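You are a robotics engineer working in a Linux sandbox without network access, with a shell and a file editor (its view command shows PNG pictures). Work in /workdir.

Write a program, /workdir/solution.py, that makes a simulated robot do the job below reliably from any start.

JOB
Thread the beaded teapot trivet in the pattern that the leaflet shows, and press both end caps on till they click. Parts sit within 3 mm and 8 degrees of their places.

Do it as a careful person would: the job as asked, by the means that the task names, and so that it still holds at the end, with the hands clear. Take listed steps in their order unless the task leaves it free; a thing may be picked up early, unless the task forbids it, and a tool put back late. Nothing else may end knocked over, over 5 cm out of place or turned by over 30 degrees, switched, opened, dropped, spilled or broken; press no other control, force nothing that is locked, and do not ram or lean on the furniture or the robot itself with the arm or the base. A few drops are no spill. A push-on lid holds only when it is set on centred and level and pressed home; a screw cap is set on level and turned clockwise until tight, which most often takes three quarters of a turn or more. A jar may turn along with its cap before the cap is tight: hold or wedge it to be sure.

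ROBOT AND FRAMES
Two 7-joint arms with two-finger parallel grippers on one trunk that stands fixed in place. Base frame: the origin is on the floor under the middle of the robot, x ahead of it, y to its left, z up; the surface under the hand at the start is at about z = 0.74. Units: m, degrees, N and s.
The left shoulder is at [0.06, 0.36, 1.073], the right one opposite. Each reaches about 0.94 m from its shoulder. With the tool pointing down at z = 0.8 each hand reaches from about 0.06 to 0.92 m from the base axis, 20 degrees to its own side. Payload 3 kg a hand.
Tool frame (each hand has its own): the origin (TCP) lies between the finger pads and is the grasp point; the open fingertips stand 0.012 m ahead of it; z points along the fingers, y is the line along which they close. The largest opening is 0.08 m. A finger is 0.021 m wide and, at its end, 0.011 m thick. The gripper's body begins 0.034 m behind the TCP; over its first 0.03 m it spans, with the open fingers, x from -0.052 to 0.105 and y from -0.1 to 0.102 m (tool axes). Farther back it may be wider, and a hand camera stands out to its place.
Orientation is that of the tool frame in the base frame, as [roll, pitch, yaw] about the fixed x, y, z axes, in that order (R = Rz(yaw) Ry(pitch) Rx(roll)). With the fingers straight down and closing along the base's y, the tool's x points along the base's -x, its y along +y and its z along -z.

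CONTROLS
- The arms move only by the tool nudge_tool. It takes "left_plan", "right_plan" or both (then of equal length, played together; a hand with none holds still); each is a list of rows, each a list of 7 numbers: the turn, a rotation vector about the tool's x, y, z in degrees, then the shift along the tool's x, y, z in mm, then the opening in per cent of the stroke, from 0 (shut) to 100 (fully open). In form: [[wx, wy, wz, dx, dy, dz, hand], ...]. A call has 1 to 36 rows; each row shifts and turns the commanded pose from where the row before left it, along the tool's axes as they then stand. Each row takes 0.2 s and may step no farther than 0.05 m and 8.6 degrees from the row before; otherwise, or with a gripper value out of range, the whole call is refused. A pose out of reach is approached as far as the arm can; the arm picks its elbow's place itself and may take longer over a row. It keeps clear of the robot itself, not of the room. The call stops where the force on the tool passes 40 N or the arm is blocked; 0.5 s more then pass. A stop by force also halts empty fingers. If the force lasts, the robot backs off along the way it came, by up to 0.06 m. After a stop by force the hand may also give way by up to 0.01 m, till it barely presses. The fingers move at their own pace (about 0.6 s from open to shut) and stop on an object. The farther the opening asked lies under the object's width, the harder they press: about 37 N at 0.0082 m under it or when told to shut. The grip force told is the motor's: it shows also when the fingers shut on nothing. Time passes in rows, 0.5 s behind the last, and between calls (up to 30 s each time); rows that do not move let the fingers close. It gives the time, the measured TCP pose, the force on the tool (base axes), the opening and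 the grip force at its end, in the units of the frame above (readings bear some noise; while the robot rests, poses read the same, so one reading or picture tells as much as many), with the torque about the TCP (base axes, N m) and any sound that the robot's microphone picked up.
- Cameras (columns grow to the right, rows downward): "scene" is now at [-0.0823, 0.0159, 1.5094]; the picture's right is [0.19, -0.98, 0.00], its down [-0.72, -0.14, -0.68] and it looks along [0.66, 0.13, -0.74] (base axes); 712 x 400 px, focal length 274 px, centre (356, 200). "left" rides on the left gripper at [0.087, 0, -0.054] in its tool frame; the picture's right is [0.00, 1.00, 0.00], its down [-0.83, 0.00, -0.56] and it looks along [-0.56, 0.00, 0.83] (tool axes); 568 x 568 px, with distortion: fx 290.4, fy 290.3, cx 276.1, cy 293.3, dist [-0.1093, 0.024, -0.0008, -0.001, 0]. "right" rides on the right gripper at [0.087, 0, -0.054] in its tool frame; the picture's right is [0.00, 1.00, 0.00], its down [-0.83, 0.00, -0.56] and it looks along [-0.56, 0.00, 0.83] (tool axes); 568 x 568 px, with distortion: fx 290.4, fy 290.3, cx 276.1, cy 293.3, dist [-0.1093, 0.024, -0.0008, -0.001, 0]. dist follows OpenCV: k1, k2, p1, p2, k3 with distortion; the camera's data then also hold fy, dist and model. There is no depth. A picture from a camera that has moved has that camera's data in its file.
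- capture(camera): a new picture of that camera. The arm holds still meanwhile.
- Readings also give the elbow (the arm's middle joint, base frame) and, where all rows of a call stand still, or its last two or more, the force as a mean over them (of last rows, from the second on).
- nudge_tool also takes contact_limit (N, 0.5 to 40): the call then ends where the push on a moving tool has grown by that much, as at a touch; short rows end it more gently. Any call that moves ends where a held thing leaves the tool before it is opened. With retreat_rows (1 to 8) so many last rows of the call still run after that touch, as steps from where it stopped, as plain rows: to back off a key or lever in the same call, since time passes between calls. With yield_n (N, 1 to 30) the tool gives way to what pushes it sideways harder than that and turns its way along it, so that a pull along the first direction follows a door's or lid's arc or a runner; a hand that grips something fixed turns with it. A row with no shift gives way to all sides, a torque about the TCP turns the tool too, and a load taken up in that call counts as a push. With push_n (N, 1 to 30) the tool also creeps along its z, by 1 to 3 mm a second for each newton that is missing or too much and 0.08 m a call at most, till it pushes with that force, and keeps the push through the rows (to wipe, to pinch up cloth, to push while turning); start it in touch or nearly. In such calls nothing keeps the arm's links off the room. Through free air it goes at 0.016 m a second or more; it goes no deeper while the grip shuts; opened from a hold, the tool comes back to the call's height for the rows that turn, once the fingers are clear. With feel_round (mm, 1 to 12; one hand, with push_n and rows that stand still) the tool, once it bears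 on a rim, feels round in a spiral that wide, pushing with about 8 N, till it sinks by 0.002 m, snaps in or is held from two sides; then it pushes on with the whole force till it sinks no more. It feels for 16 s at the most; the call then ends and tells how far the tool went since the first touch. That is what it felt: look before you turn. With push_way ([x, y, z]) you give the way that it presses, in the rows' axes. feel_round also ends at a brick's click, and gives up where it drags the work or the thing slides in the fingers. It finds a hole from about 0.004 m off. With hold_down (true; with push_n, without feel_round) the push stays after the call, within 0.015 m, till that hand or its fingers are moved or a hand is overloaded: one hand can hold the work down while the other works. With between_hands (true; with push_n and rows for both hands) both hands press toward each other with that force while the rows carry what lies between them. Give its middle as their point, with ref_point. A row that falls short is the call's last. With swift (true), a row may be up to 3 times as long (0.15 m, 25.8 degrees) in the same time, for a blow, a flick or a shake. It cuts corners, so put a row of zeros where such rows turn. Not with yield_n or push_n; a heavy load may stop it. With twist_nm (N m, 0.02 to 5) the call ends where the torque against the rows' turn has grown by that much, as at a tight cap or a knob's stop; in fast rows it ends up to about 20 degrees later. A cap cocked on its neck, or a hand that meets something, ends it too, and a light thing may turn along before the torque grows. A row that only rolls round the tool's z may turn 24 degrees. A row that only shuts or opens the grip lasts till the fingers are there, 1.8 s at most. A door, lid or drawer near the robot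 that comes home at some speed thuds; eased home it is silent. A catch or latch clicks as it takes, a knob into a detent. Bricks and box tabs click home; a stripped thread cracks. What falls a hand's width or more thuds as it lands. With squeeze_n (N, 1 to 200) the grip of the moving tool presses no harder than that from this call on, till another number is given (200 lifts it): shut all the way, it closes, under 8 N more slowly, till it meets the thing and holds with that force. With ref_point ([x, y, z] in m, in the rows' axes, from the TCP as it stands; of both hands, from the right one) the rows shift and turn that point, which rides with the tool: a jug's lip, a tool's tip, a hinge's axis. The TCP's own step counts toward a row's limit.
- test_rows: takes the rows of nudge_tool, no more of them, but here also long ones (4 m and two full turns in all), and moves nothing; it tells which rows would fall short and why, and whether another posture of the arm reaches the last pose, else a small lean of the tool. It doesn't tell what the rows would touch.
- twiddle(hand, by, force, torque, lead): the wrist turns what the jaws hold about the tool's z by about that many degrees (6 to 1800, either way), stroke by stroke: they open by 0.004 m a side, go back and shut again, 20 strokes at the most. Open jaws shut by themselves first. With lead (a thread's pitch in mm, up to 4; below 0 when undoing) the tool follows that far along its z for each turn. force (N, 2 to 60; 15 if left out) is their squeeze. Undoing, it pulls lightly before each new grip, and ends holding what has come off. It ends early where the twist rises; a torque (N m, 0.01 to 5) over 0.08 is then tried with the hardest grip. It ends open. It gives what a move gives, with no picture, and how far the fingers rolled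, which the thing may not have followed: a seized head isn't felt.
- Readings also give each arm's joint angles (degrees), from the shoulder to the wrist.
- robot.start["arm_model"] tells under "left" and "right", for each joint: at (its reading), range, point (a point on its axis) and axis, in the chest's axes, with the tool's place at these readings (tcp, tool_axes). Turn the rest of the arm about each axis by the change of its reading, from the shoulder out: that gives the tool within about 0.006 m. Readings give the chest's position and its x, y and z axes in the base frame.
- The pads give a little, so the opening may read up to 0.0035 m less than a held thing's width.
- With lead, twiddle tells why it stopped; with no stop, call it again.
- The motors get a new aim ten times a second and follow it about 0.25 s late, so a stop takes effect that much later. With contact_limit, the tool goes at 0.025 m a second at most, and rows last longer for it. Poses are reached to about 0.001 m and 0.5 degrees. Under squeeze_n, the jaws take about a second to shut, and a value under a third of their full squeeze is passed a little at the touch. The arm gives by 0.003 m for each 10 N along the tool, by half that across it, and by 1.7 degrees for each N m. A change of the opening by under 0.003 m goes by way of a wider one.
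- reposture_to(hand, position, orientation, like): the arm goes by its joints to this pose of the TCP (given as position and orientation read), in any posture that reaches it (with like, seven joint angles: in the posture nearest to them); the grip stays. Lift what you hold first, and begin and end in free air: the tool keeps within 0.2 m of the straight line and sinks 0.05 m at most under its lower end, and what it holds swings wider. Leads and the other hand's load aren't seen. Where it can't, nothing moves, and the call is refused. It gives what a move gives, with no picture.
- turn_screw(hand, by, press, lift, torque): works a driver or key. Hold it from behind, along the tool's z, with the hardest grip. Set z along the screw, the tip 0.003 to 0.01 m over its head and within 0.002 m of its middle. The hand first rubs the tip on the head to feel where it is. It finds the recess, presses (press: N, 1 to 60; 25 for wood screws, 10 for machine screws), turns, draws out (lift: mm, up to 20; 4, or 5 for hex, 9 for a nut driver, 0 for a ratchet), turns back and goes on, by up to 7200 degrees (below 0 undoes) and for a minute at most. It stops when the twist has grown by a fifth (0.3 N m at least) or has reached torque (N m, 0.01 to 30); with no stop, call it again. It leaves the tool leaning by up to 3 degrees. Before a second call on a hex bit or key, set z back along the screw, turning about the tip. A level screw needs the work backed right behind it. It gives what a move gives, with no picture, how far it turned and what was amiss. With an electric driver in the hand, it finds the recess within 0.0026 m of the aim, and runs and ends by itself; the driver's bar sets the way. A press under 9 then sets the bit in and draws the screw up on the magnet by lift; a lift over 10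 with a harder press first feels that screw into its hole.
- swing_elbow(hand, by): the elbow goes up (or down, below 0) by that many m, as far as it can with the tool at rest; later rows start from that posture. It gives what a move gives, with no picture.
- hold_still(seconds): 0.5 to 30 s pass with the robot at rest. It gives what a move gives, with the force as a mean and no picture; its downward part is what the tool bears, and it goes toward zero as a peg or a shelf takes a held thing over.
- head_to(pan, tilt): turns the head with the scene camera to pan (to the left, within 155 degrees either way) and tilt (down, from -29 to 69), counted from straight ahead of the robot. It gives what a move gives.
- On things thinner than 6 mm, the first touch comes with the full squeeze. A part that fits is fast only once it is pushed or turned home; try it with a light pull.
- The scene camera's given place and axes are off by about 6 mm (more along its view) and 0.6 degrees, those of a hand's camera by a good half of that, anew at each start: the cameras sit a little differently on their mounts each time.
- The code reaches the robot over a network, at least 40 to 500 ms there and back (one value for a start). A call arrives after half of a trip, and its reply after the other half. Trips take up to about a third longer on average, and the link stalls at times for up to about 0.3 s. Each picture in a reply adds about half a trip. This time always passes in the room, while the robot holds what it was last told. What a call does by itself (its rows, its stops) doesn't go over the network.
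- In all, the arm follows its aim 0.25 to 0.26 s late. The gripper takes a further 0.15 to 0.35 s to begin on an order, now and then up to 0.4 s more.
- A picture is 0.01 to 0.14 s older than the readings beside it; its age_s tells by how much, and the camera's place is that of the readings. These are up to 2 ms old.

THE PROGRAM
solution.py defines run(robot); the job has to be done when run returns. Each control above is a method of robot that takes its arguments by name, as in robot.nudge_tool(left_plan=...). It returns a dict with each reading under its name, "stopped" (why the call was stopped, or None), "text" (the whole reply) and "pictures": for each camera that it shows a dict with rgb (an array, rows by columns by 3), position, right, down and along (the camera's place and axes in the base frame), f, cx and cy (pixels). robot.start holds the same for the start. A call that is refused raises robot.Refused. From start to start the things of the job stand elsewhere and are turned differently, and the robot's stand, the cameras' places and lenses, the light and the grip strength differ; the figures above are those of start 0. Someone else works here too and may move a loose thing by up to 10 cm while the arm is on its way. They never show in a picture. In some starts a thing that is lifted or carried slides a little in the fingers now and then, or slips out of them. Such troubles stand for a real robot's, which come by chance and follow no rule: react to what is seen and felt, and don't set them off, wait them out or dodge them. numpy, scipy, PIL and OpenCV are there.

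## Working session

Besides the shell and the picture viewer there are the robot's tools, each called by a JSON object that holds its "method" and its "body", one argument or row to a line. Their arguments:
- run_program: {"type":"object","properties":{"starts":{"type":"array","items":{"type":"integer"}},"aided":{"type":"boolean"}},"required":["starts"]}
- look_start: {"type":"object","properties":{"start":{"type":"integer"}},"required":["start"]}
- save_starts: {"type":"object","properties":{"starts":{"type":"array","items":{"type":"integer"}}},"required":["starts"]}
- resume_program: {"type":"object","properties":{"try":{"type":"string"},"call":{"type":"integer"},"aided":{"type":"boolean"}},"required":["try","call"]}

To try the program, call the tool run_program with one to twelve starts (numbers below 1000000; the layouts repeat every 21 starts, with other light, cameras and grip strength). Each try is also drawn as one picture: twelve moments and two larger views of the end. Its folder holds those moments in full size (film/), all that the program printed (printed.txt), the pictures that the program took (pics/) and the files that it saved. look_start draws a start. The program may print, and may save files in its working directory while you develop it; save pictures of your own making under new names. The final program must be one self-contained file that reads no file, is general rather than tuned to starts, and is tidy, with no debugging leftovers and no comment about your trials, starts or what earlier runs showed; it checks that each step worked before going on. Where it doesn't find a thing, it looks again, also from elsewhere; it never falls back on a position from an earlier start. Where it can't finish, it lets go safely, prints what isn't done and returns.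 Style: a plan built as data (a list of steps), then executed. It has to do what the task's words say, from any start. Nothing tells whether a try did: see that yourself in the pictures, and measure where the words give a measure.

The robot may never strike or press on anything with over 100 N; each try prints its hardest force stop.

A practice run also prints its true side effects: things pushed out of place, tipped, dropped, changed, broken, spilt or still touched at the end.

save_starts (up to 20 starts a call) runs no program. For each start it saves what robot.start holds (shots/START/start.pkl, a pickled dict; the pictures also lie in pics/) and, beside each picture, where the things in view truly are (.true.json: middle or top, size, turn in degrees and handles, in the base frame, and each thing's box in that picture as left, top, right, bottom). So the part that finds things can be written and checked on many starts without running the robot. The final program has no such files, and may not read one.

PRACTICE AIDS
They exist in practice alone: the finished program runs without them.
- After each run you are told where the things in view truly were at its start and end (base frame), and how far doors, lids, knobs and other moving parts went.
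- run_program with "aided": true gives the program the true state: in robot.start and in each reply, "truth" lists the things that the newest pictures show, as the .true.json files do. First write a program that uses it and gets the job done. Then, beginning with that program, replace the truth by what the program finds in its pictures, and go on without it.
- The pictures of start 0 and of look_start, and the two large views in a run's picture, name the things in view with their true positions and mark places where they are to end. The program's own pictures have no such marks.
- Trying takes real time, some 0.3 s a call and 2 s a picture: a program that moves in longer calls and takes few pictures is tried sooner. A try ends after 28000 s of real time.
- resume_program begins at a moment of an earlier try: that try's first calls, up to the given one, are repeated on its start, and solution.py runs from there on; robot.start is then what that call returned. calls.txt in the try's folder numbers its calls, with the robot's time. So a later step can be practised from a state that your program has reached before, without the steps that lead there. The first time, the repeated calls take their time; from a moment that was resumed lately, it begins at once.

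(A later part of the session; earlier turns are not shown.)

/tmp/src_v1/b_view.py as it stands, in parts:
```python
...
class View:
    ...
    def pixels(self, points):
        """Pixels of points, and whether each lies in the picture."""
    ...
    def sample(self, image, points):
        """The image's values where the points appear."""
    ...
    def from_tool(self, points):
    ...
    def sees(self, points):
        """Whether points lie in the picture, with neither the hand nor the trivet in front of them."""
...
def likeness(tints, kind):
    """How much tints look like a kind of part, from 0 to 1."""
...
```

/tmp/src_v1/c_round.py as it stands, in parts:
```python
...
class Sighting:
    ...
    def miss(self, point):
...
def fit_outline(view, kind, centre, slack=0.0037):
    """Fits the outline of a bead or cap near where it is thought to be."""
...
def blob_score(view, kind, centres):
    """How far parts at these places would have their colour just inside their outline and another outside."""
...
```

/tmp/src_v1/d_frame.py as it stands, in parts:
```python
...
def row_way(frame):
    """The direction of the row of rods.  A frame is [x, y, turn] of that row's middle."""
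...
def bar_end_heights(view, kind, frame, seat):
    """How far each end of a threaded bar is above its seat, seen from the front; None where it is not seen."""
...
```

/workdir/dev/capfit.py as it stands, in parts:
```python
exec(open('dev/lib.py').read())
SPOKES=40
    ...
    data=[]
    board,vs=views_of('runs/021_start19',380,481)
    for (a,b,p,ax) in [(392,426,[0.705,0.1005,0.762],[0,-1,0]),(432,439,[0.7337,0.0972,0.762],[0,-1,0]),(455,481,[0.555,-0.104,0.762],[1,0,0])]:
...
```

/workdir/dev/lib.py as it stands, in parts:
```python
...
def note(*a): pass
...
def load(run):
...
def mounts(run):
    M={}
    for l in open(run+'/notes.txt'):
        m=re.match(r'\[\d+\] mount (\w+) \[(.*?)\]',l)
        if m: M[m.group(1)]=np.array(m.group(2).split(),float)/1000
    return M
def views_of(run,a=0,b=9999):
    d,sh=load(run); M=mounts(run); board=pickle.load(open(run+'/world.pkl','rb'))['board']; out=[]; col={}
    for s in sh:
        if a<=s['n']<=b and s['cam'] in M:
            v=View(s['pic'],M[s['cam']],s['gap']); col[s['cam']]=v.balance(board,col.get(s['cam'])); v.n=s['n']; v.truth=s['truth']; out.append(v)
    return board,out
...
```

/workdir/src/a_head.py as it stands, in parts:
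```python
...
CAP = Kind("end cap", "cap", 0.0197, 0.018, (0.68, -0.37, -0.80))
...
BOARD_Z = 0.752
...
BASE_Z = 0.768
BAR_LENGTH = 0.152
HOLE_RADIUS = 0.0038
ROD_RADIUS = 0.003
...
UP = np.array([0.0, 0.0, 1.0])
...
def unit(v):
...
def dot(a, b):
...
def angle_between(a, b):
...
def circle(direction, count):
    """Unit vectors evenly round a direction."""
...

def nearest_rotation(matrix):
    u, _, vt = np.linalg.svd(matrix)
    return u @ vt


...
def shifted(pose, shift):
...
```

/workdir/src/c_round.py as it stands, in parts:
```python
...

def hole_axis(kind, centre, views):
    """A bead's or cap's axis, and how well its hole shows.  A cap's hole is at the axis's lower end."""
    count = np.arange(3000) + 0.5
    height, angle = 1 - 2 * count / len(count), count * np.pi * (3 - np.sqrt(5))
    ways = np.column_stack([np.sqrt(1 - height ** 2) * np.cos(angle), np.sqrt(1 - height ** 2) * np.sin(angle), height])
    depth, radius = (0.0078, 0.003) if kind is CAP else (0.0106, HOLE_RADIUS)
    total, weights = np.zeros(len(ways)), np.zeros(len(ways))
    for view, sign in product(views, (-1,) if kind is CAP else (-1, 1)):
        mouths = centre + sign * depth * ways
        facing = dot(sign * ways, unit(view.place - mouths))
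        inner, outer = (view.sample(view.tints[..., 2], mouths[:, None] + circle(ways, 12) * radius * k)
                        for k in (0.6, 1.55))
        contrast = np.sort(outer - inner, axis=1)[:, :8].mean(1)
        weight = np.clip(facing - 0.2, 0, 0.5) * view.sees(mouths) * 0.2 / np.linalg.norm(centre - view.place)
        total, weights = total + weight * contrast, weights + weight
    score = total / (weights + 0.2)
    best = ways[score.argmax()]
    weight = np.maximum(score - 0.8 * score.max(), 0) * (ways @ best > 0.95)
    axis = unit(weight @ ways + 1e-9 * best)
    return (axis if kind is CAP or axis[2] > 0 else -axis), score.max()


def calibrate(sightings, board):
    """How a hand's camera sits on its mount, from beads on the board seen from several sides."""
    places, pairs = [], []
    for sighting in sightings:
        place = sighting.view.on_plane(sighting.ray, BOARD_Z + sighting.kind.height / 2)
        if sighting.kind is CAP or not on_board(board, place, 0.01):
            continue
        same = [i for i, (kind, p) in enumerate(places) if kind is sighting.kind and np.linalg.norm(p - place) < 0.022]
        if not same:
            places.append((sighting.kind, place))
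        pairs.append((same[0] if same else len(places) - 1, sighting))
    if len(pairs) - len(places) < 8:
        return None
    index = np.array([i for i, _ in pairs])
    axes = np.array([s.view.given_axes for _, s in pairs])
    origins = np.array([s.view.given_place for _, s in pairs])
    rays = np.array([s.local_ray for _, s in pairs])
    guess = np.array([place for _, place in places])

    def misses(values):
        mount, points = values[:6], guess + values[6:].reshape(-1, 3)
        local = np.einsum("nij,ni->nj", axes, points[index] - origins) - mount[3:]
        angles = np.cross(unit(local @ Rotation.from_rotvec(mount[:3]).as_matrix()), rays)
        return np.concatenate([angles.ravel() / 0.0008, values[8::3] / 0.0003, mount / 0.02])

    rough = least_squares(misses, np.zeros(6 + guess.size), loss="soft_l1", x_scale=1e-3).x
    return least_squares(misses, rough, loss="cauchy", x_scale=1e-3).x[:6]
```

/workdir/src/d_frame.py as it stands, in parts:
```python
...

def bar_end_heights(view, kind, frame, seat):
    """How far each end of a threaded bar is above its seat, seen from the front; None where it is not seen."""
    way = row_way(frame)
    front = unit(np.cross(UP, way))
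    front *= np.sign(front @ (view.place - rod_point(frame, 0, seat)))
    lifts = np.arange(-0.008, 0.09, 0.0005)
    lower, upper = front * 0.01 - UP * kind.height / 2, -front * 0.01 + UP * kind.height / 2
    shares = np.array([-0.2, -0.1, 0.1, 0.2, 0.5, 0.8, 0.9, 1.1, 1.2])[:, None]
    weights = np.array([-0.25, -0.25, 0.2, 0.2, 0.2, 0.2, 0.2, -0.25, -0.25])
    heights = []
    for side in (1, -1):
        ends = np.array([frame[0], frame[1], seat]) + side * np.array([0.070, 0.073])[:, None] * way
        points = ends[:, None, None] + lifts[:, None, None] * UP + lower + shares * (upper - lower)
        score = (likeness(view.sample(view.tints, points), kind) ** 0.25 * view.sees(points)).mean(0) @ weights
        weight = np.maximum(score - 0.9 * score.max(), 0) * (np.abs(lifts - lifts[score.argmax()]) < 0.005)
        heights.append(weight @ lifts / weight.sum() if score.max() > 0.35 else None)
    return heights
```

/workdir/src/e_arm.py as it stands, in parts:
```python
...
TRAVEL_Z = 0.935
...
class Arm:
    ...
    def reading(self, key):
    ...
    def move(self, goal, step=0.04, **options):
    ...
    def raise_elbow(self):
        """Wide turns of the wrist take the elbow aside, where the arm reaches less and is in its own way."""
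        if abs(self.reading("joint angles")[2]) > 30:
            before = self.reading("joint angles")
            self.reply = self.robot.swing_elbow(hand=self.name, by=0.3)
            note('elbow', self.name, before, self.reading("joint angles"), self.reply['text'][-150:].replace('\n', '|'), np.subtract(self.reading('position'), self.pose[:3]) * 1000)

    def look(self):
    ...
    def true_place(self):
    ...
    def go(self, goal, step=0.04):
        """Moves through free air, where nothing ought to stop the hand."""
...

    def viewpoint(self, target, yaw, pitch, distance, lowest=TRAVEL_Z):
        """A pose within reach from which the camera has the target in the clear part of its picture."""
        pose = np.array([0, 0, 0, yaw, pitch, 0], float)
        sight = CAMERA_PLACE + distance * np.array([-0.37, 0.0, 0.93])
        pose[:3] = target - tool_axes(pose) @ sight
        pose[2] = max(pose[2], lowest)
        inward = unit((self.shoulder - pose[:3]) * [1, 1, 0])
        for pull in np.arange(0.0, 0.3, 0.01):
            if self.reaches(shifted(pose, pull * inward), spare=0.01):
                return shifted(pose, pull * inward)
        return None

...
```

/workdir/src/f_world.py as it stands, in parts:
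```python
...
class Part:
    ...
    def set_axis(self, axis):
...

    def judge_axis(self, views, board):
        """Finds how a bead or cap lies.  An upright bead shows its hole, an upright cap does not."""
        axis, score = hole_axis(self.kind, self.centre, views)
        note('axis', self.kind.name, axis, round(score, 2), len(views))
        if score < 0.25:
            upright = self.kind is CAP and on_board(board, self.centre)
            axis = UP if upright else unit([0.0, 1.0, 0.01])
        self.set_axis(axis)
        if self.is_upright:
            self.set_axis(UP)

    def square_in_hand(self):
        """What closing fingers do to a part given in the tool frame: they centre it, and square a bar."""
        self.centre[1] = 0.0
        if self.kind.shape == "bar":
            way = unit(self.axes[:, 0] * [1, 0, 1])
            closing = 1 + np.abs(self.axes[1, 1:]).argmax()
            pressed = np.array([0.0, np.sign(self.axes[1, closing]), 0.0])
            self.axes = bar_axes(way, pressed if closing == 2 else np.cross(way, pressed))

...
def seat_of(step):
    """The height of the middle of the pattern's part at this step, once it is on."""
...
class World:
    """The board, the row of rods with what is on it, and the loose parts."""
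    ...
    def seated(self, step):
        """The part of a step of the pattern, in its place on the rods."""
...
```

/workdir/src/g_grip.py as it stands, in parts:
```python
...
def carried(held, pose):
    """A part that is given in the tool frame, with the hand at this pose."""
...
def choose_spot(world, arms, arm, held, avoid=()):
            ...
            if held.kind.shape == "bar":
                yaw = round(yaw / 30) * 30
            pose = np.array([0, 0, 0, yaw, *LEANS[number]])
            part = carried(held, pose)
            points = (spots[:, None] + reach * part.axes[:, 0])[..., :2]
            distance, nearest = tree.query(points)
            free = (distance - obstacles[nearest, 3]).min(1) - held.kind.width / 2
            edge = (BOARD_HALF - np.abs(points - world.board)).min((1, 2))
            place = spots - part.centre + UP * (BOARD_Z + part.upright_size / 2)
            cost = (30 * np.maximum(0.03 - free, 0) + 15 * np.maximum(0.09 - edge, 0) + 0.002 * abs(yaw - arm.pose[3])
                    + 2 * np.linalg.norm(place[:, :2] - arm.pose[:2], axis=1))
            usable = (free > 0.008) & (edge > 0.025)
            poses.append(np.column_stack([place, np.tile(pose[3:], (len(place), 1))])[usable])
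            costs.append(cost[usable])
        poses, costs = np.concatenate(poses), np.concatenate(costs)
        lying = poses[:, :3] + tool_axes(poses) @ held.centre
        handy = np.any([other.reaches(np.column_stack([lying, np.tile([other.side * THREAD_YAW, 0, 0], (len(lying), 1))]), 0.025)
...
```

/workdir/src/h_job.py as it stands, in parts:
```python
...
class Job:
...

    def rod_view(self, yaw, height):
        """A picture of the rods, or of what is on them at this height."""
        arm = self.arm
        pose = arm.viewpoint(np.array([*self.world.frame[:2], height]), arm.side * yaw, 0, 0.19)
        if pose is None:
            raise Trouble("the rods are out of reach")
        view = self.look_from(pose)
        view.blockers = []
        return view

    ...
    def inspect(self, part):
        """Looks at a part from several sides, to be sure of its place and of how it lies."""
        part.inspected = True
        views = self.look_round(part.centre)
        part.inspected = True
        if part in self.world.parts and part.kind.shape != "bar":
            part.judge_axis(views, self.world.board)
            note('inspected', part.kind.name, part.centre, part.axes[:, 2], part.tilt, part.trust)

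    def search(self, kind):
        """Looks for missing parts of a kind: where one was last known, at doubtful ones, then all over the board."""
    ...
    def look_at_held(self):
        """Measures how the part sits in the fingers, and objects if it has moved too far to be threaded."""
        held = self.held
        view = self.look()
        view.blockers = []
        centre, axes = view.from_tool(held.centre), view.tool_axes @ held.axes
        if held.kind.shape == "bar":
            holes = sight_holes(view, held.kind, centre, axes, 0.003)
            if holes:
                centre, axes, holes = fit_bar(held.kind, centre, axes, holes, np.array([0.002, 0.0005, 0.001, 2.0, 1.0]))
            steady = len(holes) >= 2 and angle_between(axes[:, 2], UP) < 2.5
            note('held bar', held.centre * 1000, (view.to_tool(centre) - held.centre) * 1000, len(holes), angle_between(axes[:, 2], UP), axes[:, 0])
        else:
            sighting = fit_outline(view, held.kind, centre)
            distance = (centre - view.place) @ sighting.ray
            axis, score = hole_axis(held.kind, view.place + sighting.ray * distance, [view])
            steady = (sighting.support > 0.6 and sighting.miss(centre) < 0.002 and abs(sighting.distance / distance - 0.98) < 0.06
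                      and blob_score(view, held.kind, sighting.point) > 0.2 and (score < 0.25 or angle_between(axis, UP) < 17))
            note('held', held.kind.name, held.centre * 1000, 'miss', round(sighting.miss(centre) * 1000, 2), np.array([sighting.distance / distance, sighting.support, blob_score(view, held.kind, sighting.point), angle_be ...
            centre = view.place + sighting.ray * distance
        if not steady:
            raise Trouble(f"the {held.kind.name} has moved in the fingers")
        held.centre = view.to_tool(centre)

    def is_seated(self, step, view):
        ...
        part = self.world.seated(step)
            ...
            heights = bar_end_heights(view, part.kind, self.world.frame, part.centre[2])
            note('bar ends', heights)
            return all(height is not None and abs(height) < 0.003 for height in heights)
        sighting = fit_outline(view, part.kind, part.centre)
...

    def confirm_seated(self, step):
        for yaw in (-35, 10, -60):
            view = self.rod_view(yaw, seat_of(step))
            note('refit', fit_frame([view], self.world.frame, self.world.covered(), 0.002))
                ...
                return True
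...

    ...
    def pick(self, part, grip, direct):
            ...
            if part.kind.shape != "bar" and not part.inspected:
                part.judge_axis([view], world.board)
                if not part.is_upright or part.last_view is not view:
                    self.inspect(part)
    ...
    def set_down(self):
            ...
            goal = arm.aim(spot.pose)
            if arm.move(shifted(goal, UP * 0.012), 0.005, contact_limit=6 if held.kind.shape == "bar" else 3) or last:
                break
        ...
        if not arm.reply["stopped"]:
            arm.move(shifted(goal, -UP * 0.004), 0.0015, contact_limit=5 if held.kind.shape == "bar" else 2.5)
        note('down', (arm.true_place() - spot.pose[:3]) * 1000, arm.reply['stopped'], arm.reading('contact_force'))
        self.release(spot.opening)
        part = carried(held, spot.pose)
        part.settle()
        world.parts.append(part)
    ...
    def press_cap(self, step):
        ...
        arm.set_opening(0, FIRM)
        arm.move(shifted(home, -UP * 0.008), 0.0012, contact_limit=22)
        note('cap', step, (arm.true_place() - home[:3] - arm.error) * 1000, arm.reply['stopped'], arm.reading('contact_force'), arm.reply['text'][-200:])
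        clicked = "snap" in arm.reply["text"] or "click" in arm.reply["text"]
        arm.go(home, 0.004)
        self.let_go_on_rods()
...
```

View /tmp/a.png

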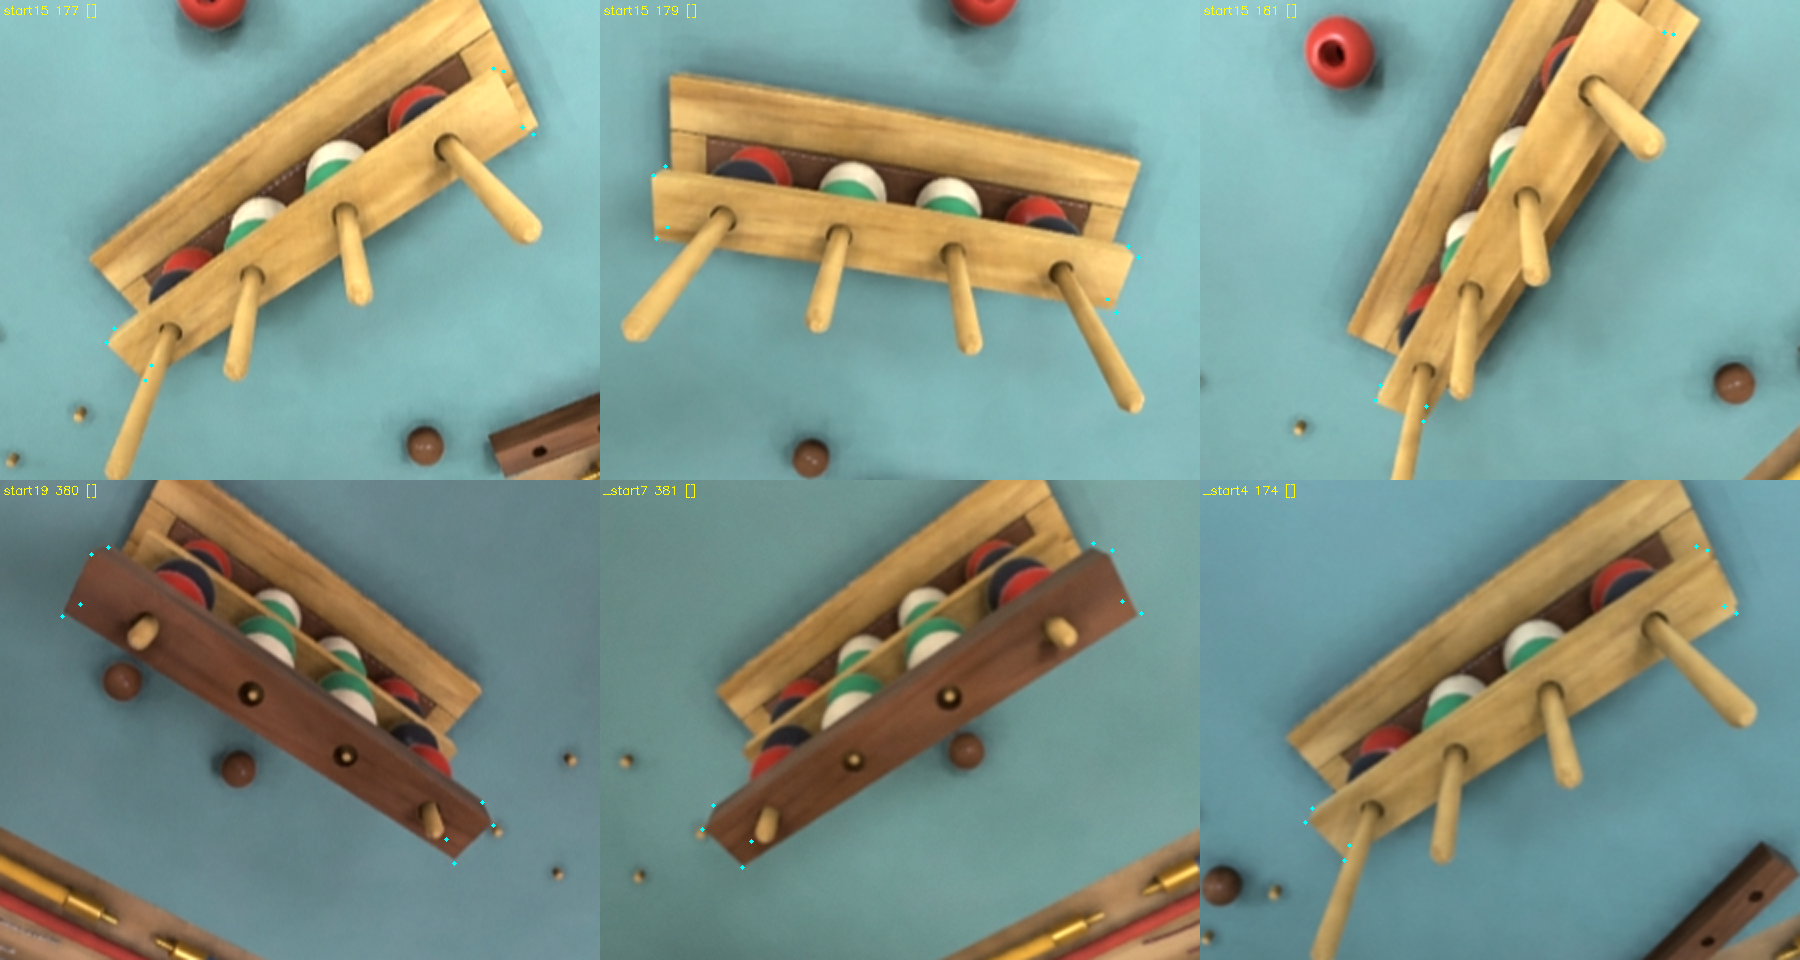

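```bash
cd /workdir; cat > dev/ed.py <<'EOF'
def sub(path, old, new, count=1):
    path='/workdir/src/'+path; s=open(path).read()
    assert s.count(old)>=1, (path, old)
    open(path,'w').write(s.replace(old,new,count))
def between(path, start, end, new):
    path='/workdir/src/'+path; s=open(path).read()
    a=s.index(start); b=s.index(end,a+1) if end else len(s)
    open(path,'w').write(s[:a]+new+s[b:])
EOF
python3 - <<'EOF'
exec(open('/workdir/dev/ed.py').read())
between('d_frame.py','def bar_end_heights',None,'''def bar_end_heights(view, kind, frame, seat):
    """How far each half of a threaded bar is above its seat, by its far edge; None where that is not seen."""
    way, middle = row_way(frame), np.array([frame[0], frame[1], seat])
    back = np.cross(way, UP)
    back *= np.sign(back @ (middle - view.place))
    lifts = np.arange(-0.008, 0.09, 0.0005)
    heights = []
    for side in (1, -1):
        edge = middle + side * np.linspace(0.025, 0.07, 15)[:, None] * way + (back * kind.width + UP * kind.height) / 2
        points = edge[:, None] + lifts[:, None] * UP
        inside, outside = (likeness(view.sample(view.tints, points + back * k), kind) ** 0.15 for k in (-0.001, 0.001))
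        score = np.median((inside - outside) * view.sees(points), axis=0)
        weight = np.maximum(score - 0.8 * score.max(), 0) * (np.abs(lifts - lifts[score.argmax()]) < 0.005)
        heights.append(weight @ lifts / weight.sum() if score.max() > 0.3 else None)
    return heights
''')
between('c_round.py','def hole_axis','def calibrate','''def hole_showing(kind, centre, view, ways):
    """For a hole that opens in each of these ways: how well the camera would see it, and how dark it is there."""
    depth, radius = (0.0078, 0.003) if kind is CAP else (0.0106, HOLE_RADIUS)
    mouths = centre + depth * ways
    inner, outer = (view.sample(view.tints[..., 2], mouths[:, None] + circle(ways, 12) * radius * k) for k in (0.6, 1.55))
    facing = np.clip(dot(ways, unit(view.place - mouths)) - 0.2, 0, 0.5)
    return facing * view.sees(mouths) * 0.2 / np.linalg.norm(centre - view.place), np.sort(outer - inner, axis=1)[:, :8].mean(1)


def bead_axis(kind, centre, views):
    """A bead's axis, and how well its hole shows."""
    weights, contrasts = np.swapaxes([hole_showing(kind, centre, view, sign * WAYS) for view in views for sign in (-1, 1)], 0, 1)
    score = np.sum(weights * contrasts, axis=0) / (weights.sum(0) + 0.2)
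    weight = np.maximum(score - 0.8 * score.max(), 0) * (WAYS @ WAYS[score.argmax()] > 0.95)
    axis = unit(weight @ WAYS + 1e-9 * WAYS[score.argmax()])
    return axis * np.sign(axis[2]), score.max()


def outline_misfit(view, centre, axes):
    """How badly a cap's outline against the board fits each of these axes."""
    count = 40
    angle = np.arange(count) * 2 * np.pi / count
    ring, radii = circle(unit(centre - view.place), count), np.arange(0.005, 0.0145, 0.0001)
    points = centre + ring[:, None] * radii[:, None]
    red = view.sample(view.tints[..., 0], points)
    inner, outer = np.median(red[:, :20]), red[:, -12:].mean(1, keepdims=True)
    share = np.maximum.accumulate(((red - outer) / np.maximum(inner - outer, 0.05))[:, ::-1], axis=1)
    seen = radii[0] + np.clip(3 * share - 1, 0, 1).sum(1) * 0.0001
    clear = (inner - outer[:, 0] > 0.4) & (np.abs(outer[:, 0]) < 0.2) & view.sees(points[:, -1])
    cosines = (axes @ ring.T)[..., None]
    extent = (cosines * CAP_PROFILE[:, 1] + np.sqrt(np.maximum(1 - cosines ** 2, 0)) * CAP_PROFILE[:, 0]).max(-1)
    expected = (extent[:, None] / np.maximum(np.cos(angle[:, None] - angle), 0.01)).min(-1)
    design = np.column_stack([np.ones(count), np.cos(angle), np.sin(angle)]) * clear[:, None]
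    misses = (seen - expected) * clear
    return np.log1p(((misses - misses @ design @ np.linalg.pinv(design)) / 0.0002) ** 2).sum(1)


def cap_axis(centre, views):
    """A cap's axis from its hole to its dome, and how much better that fits the pictures than upright does."""
    axes = np.vstack([UP, WAYS[WAYS[:, 2] < 0.75][::2]])
    misfit = np.zeros(len(axes))
    for view in views:
        middle = view.place + (ray := fit_outline(view, CAP, centre).ray) * (ray @ (centre - view.place))
        weight, contrast = hole_showing(CAP, middle, view, -axes)
        misfit += outline_misfit(view, middle, axes) + 40 * weight * (0.25 - np.clip(contrast, 0, 0.8))
    return axes[misfit.argmin()], misfit[0] - misfit.min()


''')
sub('a_head.py','''BAR_LENGTH = 0.152
''','''BAR_LENGTH = 0.150
CAP_PROFILE = np.array([(7.8, -7.6), (9.0, -5.4), (9.8, -2.2), (10.0, 0.0), (9.7, 2.5), (8.9, 4.8), (7.6, 6.7),
                        (5.8, 8.2), (3.7, 9.3), (1.3, 9.8)]) / 1000  # radius and height
''')
sub('a_head.py','''def nearest_rotation''','''def all_ways(count):
    """Unit vectors spread evenly over all directions."""
    height, angle = 1 - (2 * np.arange(count) + 1) / count, np.arange(count) * np.pi * (3 - np.sqrt(5))
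    return np.column_stack([np.sqrt(1 - height ** 2) * np.cos(angle), np.sqrt(1 - height ** 2) * np.sin(angle), height])


WAYS = all_ways(3000)


def nearest_rotation''')
between('f_world.py','    def judge_axis','    def square_in_hand','''    def judge_axis(self, views):
        """Finds how a bead or cap lies.  A bead that hides its hole is on its side."""
        if self.kind is CAP:
            axis, score = cap_axis(self.centre, views)
            note('axis', self.kind.name, axis, round(score, 2), len(views))
            self.set_axis(axis if score > 5 + 2 * len(views) else UP)
        else:
            axis, score = bead_axis(self.kind, self.centre, views)
            note('axis', self.kind.name, axis, round(score, 2), len(views))
            self.set_axis(axis if score > 0.25 else unit([0.0, 1.0, 0.01]))
        if self.is_upright:
            self.set_axis(UP)

''')
sub('h_job.py','part.judge_axis(views, self.world.board)','part.judge_axis(views)')
sub('h_job.py','''                part.judge_axis([view], world.board)
                if not part.is_upright or part.last_view is not view:''','''                part.judge_axis([view])
                if part.kind is CAP or not part.is_upright or part.last_view is not view:''')
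between('h_job.py',"            axis, score = hole_axis","            centre = view.place + sighting.ray * distance",'''            if held.kind is CAP:
                axis, score = cap_axis(centre, [view])
                level = score < 12
            else:
                axis, score = bead_axis(held.kind, view.place + sighting.ray * distance, [view])
                level = score < 0.25 or angle_between(axis, UP) < 20
            steady = (level and sighting.support > 0.6 and sighting.miss(centre) < 0.002
                      and abs(sighting.distance / distance - 0.96) < 0.08 and blob_score(view, held.kind, sighting.point) > 0.1)
            note('held', held.kind.name, held.centre * 1000, 'miss', round(sighting.miss(centre) * 1000, 2), np.array([sighting.distance / distance, sighting.support, blob_score(view, held.kind, sighting.point), angle_between(axis, UP), score]))
''')
sub('h_job.py','abs(height) < 0.003 for height','abs(height) < 0.004 for height')
between('h_job.py','    def rod_view','        if pose is None','''    def rod_view(self, yaw, height, slant=22):
        """A picture of the rods, or of what is on them at this height."""
        arm = self.arm
        pose = arm.viewpoint(np.array([*self.world.frame[:2], height]), arm.side * yaw, 0, 0.19, slant=slant)
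''')
sub('h_job.py','view = self.rod_view(yaw, seat_of(step))','view = self.rod_view(yaw, seat_of(step), 35)')
sub('e_arm.py','distance, lowest=TRAVEL_Z):','distance, lowest=TRAVEL_Z, slant=22):')
sub('e_arm.py','np.array([-0.37, 0.0, 0.93])','np.array([-np.sin(np.radians(slant)), 0.0, np.cos(np.radians(slant))])')
between('h_job.py',"        arm.move(shifted(home, -UP * 0.008)","        arm.go(home, 0.004)",'''        for depth in (0.008, 0.013, 0.018):
            arm.move(shifted(home, -UP * depth), 0.0012, contact_limit=22)
            note('cap', step, (arm.true_place() - home[:3] - arm.error) * 1000, arm.reply['stopped'], arm.reading('contact_force'), arm.reply['text'][-20:])
            if (clicked := "snap" in arm.reply["text"] or "click" in arm.reply["text"]) or arm.reading("contact_force")[2] > 26:
                break
''')
sub('g_grip.py','UP * (BOARD_Z + part.upright_size / 2)','UP * (BOARD_Z + part.upright_size / 2 + 0.003)')
sub('h_job.py','shifted(goal, UP * 0.012), 0.005','shifted(goal, UP * 0.009), 0.005')
sub('h_job.py','shifted(goal, -UP * 0.004), 0.0015','shifted(goal, -UP * 0.006), 0.0015')
sub('h_job.py','''        part = carried(held, spot.pose)
''','''        part = carried(held, shifted(spot.pose, -UP * 0.003))
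''')
sub('e_arm.py',"self.reply['text'][-150:].replace('\\n', '|'), ","")
EOF
cat > /tmp/t.py <<'EOF'
exec(open('dev/lib.py').read())
for run in sorted(glob.glob('runs/021*')+glob.glob('runs/015*')):
    W=pickle.load(open(run+'/world.pkl','rb')); w=World(W['board']); w.frame=W['frame']; step=None
    for l in open(run+'/notes.txt'):
        n=int(l[1:l.index(']')]) if l.startswith('[') else 0
        if ' thread ' in l: step=int(l.split()[2])
        if 'bar ends' in l:
            v=views_of(run,n,n)[1][0]; p=w.seated(step); print(run,n,step,[None if h is None else round(h*1000,1) for h in bar_end_heights(v,p.kind,w.frame,p.centre[2])])
        if 'held end cap' in l:
            v=views_of(run,n,n)[1][0]; c=np.array(re.search(r'cap \[(.*?)\]',l).group(1).split(),float)/1000
            print('   cap',run,n,*cap_axis(v.from_tool(c),[v]))
board,vs=views_of('runs/021_start19',380,481)
for (a,b,p) in [(380,384,[0.7289,-0.0079,0.761]),(392,426,[0.705,0.1005,0.762]),(432,439,[0.7337,0.0972,0.762]),(455,481,[0.555,-0.104,0.762])]:
    p=np.array(p); V=[v for v in vs if a<=v.n<=b and v.pixels(p)[1] and np.linalg.norm(v.place-p)<0.3]
    t=time.time(); print(a,len(V),cap_axis(p,V),[round(cap_axis(p,[v])[1],1) for v in V],time.time()-t)
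EOF
python3 /tmp/t.py
```

```text
runs/015_start0 202 8 [np.float64(1.2), np.float64(1.3)]
runs/015_start0 416 17 [np.float64(-2.9), np.float64(-0.9)]
   cap runs/015_start0 426 [ 0.9574  0.1966 -0.2117] 4.080522201403955
   cap runs/015_start0 460 [ 0.4741  0.8625 -0.177 ] 6.778449102369974
runs/015_start13 254 8 [np.float64(-2.6), np.float64(-2.5)]
runs/015_start13 256 8 [np.float64(-3.4), np.float64(-2.6)]
runs/015_start13 450 17 [np.float64(0.0), np.float64(-0.6)]
   cap runs/015_start13 460 [ 0.7624  0.0883 -0.641 ] 2.9907411415079843
   cap runs/015_start13 478 [ 0.8346  0.0802 -0.545 ] 3.933374322219433
runs/015_start19 247 8 [np.float64(-0.8), np.float64(0.7)]
runs/015_start2 314 8 [np.float64(-1.0), np.float64(-0.5)]
runs/015_start2 316 8 [np.float64(-1.5), np.float64(-0.5)]
runs/015_start7 212 8 [np.float64(0.5), np.float64(-1.6)]
runs/015_start7 404 17 [np.float64(-1.8), np.float64(-2.9)]
   cap runs/015_start7 414 [ 0.8495 -0.2481  0.4657] 7.054740315551552
   cap runs/015_start7 432 [-0.158   0.9874  0.0043] 0.7118774471326693
runs/015_start9 316 8 [np.float64(-0.4), np.float64(-0.4)]
runs/015_start9 318 8 [np.float64(-1.1), np.float64(-0.4)]
runs/021_start15 177 8 [np.float64(-1.6), np.float64(0.4)]
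runs/021_start15 179 8 [np.float64(-1.4), np.float64(0.4)]
runs/021_start15 181 8 [np.float64(16.2), None]
runs/021_start19 202 8 [np.float64(-1.6), np.float64(-0.6)]
runs/021_start19 204 8 [np.float64(-1.9), np.float64(-1.6)]
runs/021_start19 380 17 [np.float64(-4.4), np.float64(-3.7)]
   cap runs/021_start19 389 [-0.0587 -0.9764 -0.2077] 5.688310613343928
   cap runs/021_start19 414 [-0.0315  0.972  -0.233 ] 5.150531417731956
   cap runs/021_start19 444 [-0.9998  0.0115 -0.017 ] 6.081866486190992
   cap runs/021_start19 486 [-0.6271 -0.3029  0.7177] 16.158916285438536
   cap runs/021_start19 503 [ 0.4336 -0.8854 -0.1677] 10.97757266111189
   cap runs/021_start19 518 [ 0.3575 -0.9143 -0.1903] 8.856964471212574
   cap runs/021_start19 533 [ 0.4411 -0.8578 -0.2637] 8.913254418233306
   cap runs/021_start19 548 [-0.2608 -0.9635 -0.061 ] 7.0484315007973475
   cap runs/021_start19 565 [-0.1806 -0.9828 -0.0383] 4.155120245151267
runs/021_start2 208 8 [np.float64(-0.6), np.float64(-0.0)]
runs/021_start4 174 8 [np.float64(-0.2), np.float64(-0.1)]
runs/021_start4 359 17 [np.float64(-4.5), np.float64(-4.4)]
runs/021_start4 361 17 [np.float64(-3.6), np.float64(-2.9)]
   cap runs/021_start4 369 [-0.0364  0.9841  0.1737] 4.250425339568665
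   cap runs/021_start4 386 [-0.4831  0.819   0.3097] 4.097024482471415
runs/021_start5 231 8 [np.float64(-0.4), np.float64(-0.1)]
runs/021_start5 233 8 [np.float64(-1.0), np.float64(-0.4)]
runs/021_start7 229 8 [np.float64(-0.4), np.float64(0.6)]
runs/021_start7 381 17 [np.float64(-1.4), np.float64(-1.2)]
   cap runs/021_start7 389 [-0.1765  0.98   -0.0917] 5.513806891559284
   cap runs/021_start7 458 [-0.0315  0.972  -0.233 ] 4.973018374493266
   cap runs/021_start7 473 [-0.0315  0.972  -0.233 ] 5.536161994784375
   cap runs/021_start7 490 [-0.0315  0.972  -0.233 ] 4.640031555117996
   cap runs/021_start7 570 [-0.0315  0.972  -0.233 ] 5.252387821644968
   cap runs/021_start7 587 [-0.0315  0.972  -0.233 ] 6.500598618349873
   cap runs/021_start7 604 [-0.0315  0.972  -0.233 ] 5.170447515057296
runs/021_start8 186 8 [np.float64(-0.6), np.float64(-0.2)]
runs/021_start8 188 8 [np.float64(-1.1), np.float64(-0.3)]
runs/021_start9 205 8 [np.float64(-2.2), np.float64(-1.6)]
runs/021_start9 207 8 [np.float64(-2.6), np.float64(-1.3)]
runs/021_start9 373 17 [np.float64(-3.4), np.float64(-2.8)]
   cap runs/021_start9 381 [-0.1765  0.98   -0.0917] 4.645570412783021
   cap runs/021_start9 396 [-0.138   0.9853  0.1003] 4.245813681894934
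   cap runs/021_start9 582 [ 0.0486  0.9655 -0.2557] 3.527934533403808
   cap runs/021_start9 597 [ 0.0688  0.9848 -0.1597] 1.6263081586285586
   cap runs/021_start9 614 [ 0.0688  0.9848 -0.1597] 2.8830394977740115
   cap runs/021_start9 631 [-0.0759  0.9969 -0.0183] 2.337524380613714
380 1 (array([ 0.8495, -0.2481,  0.4657]), np.float64(2.312040392199786)) [np.float64(2.3)] 0.11395049095153809
392 6 (array([ 0.0066,  0.9991, -0.041 ]), np.float64(111.30759100313195)) [np.float64(24.6), np.float64(16.9), np.float64(11.0), np.float64(23.9), np.float64(25.5), np.float64(27.2)] 0.6984014511108398
432 2 (array([0.1085, 0.9936, 0.0323]), np.float64(66.06513100607447)) [np.float64(35.8), np.float64(31.3)] 0.2333357334136963
455 3 (array([0.9353, 0.279 , 0.2177]), np.float64(56.087709493093946)) [np.float64(15.8), np.float64(19.5), np.float64(24.0)] 0.34653449058532715
```

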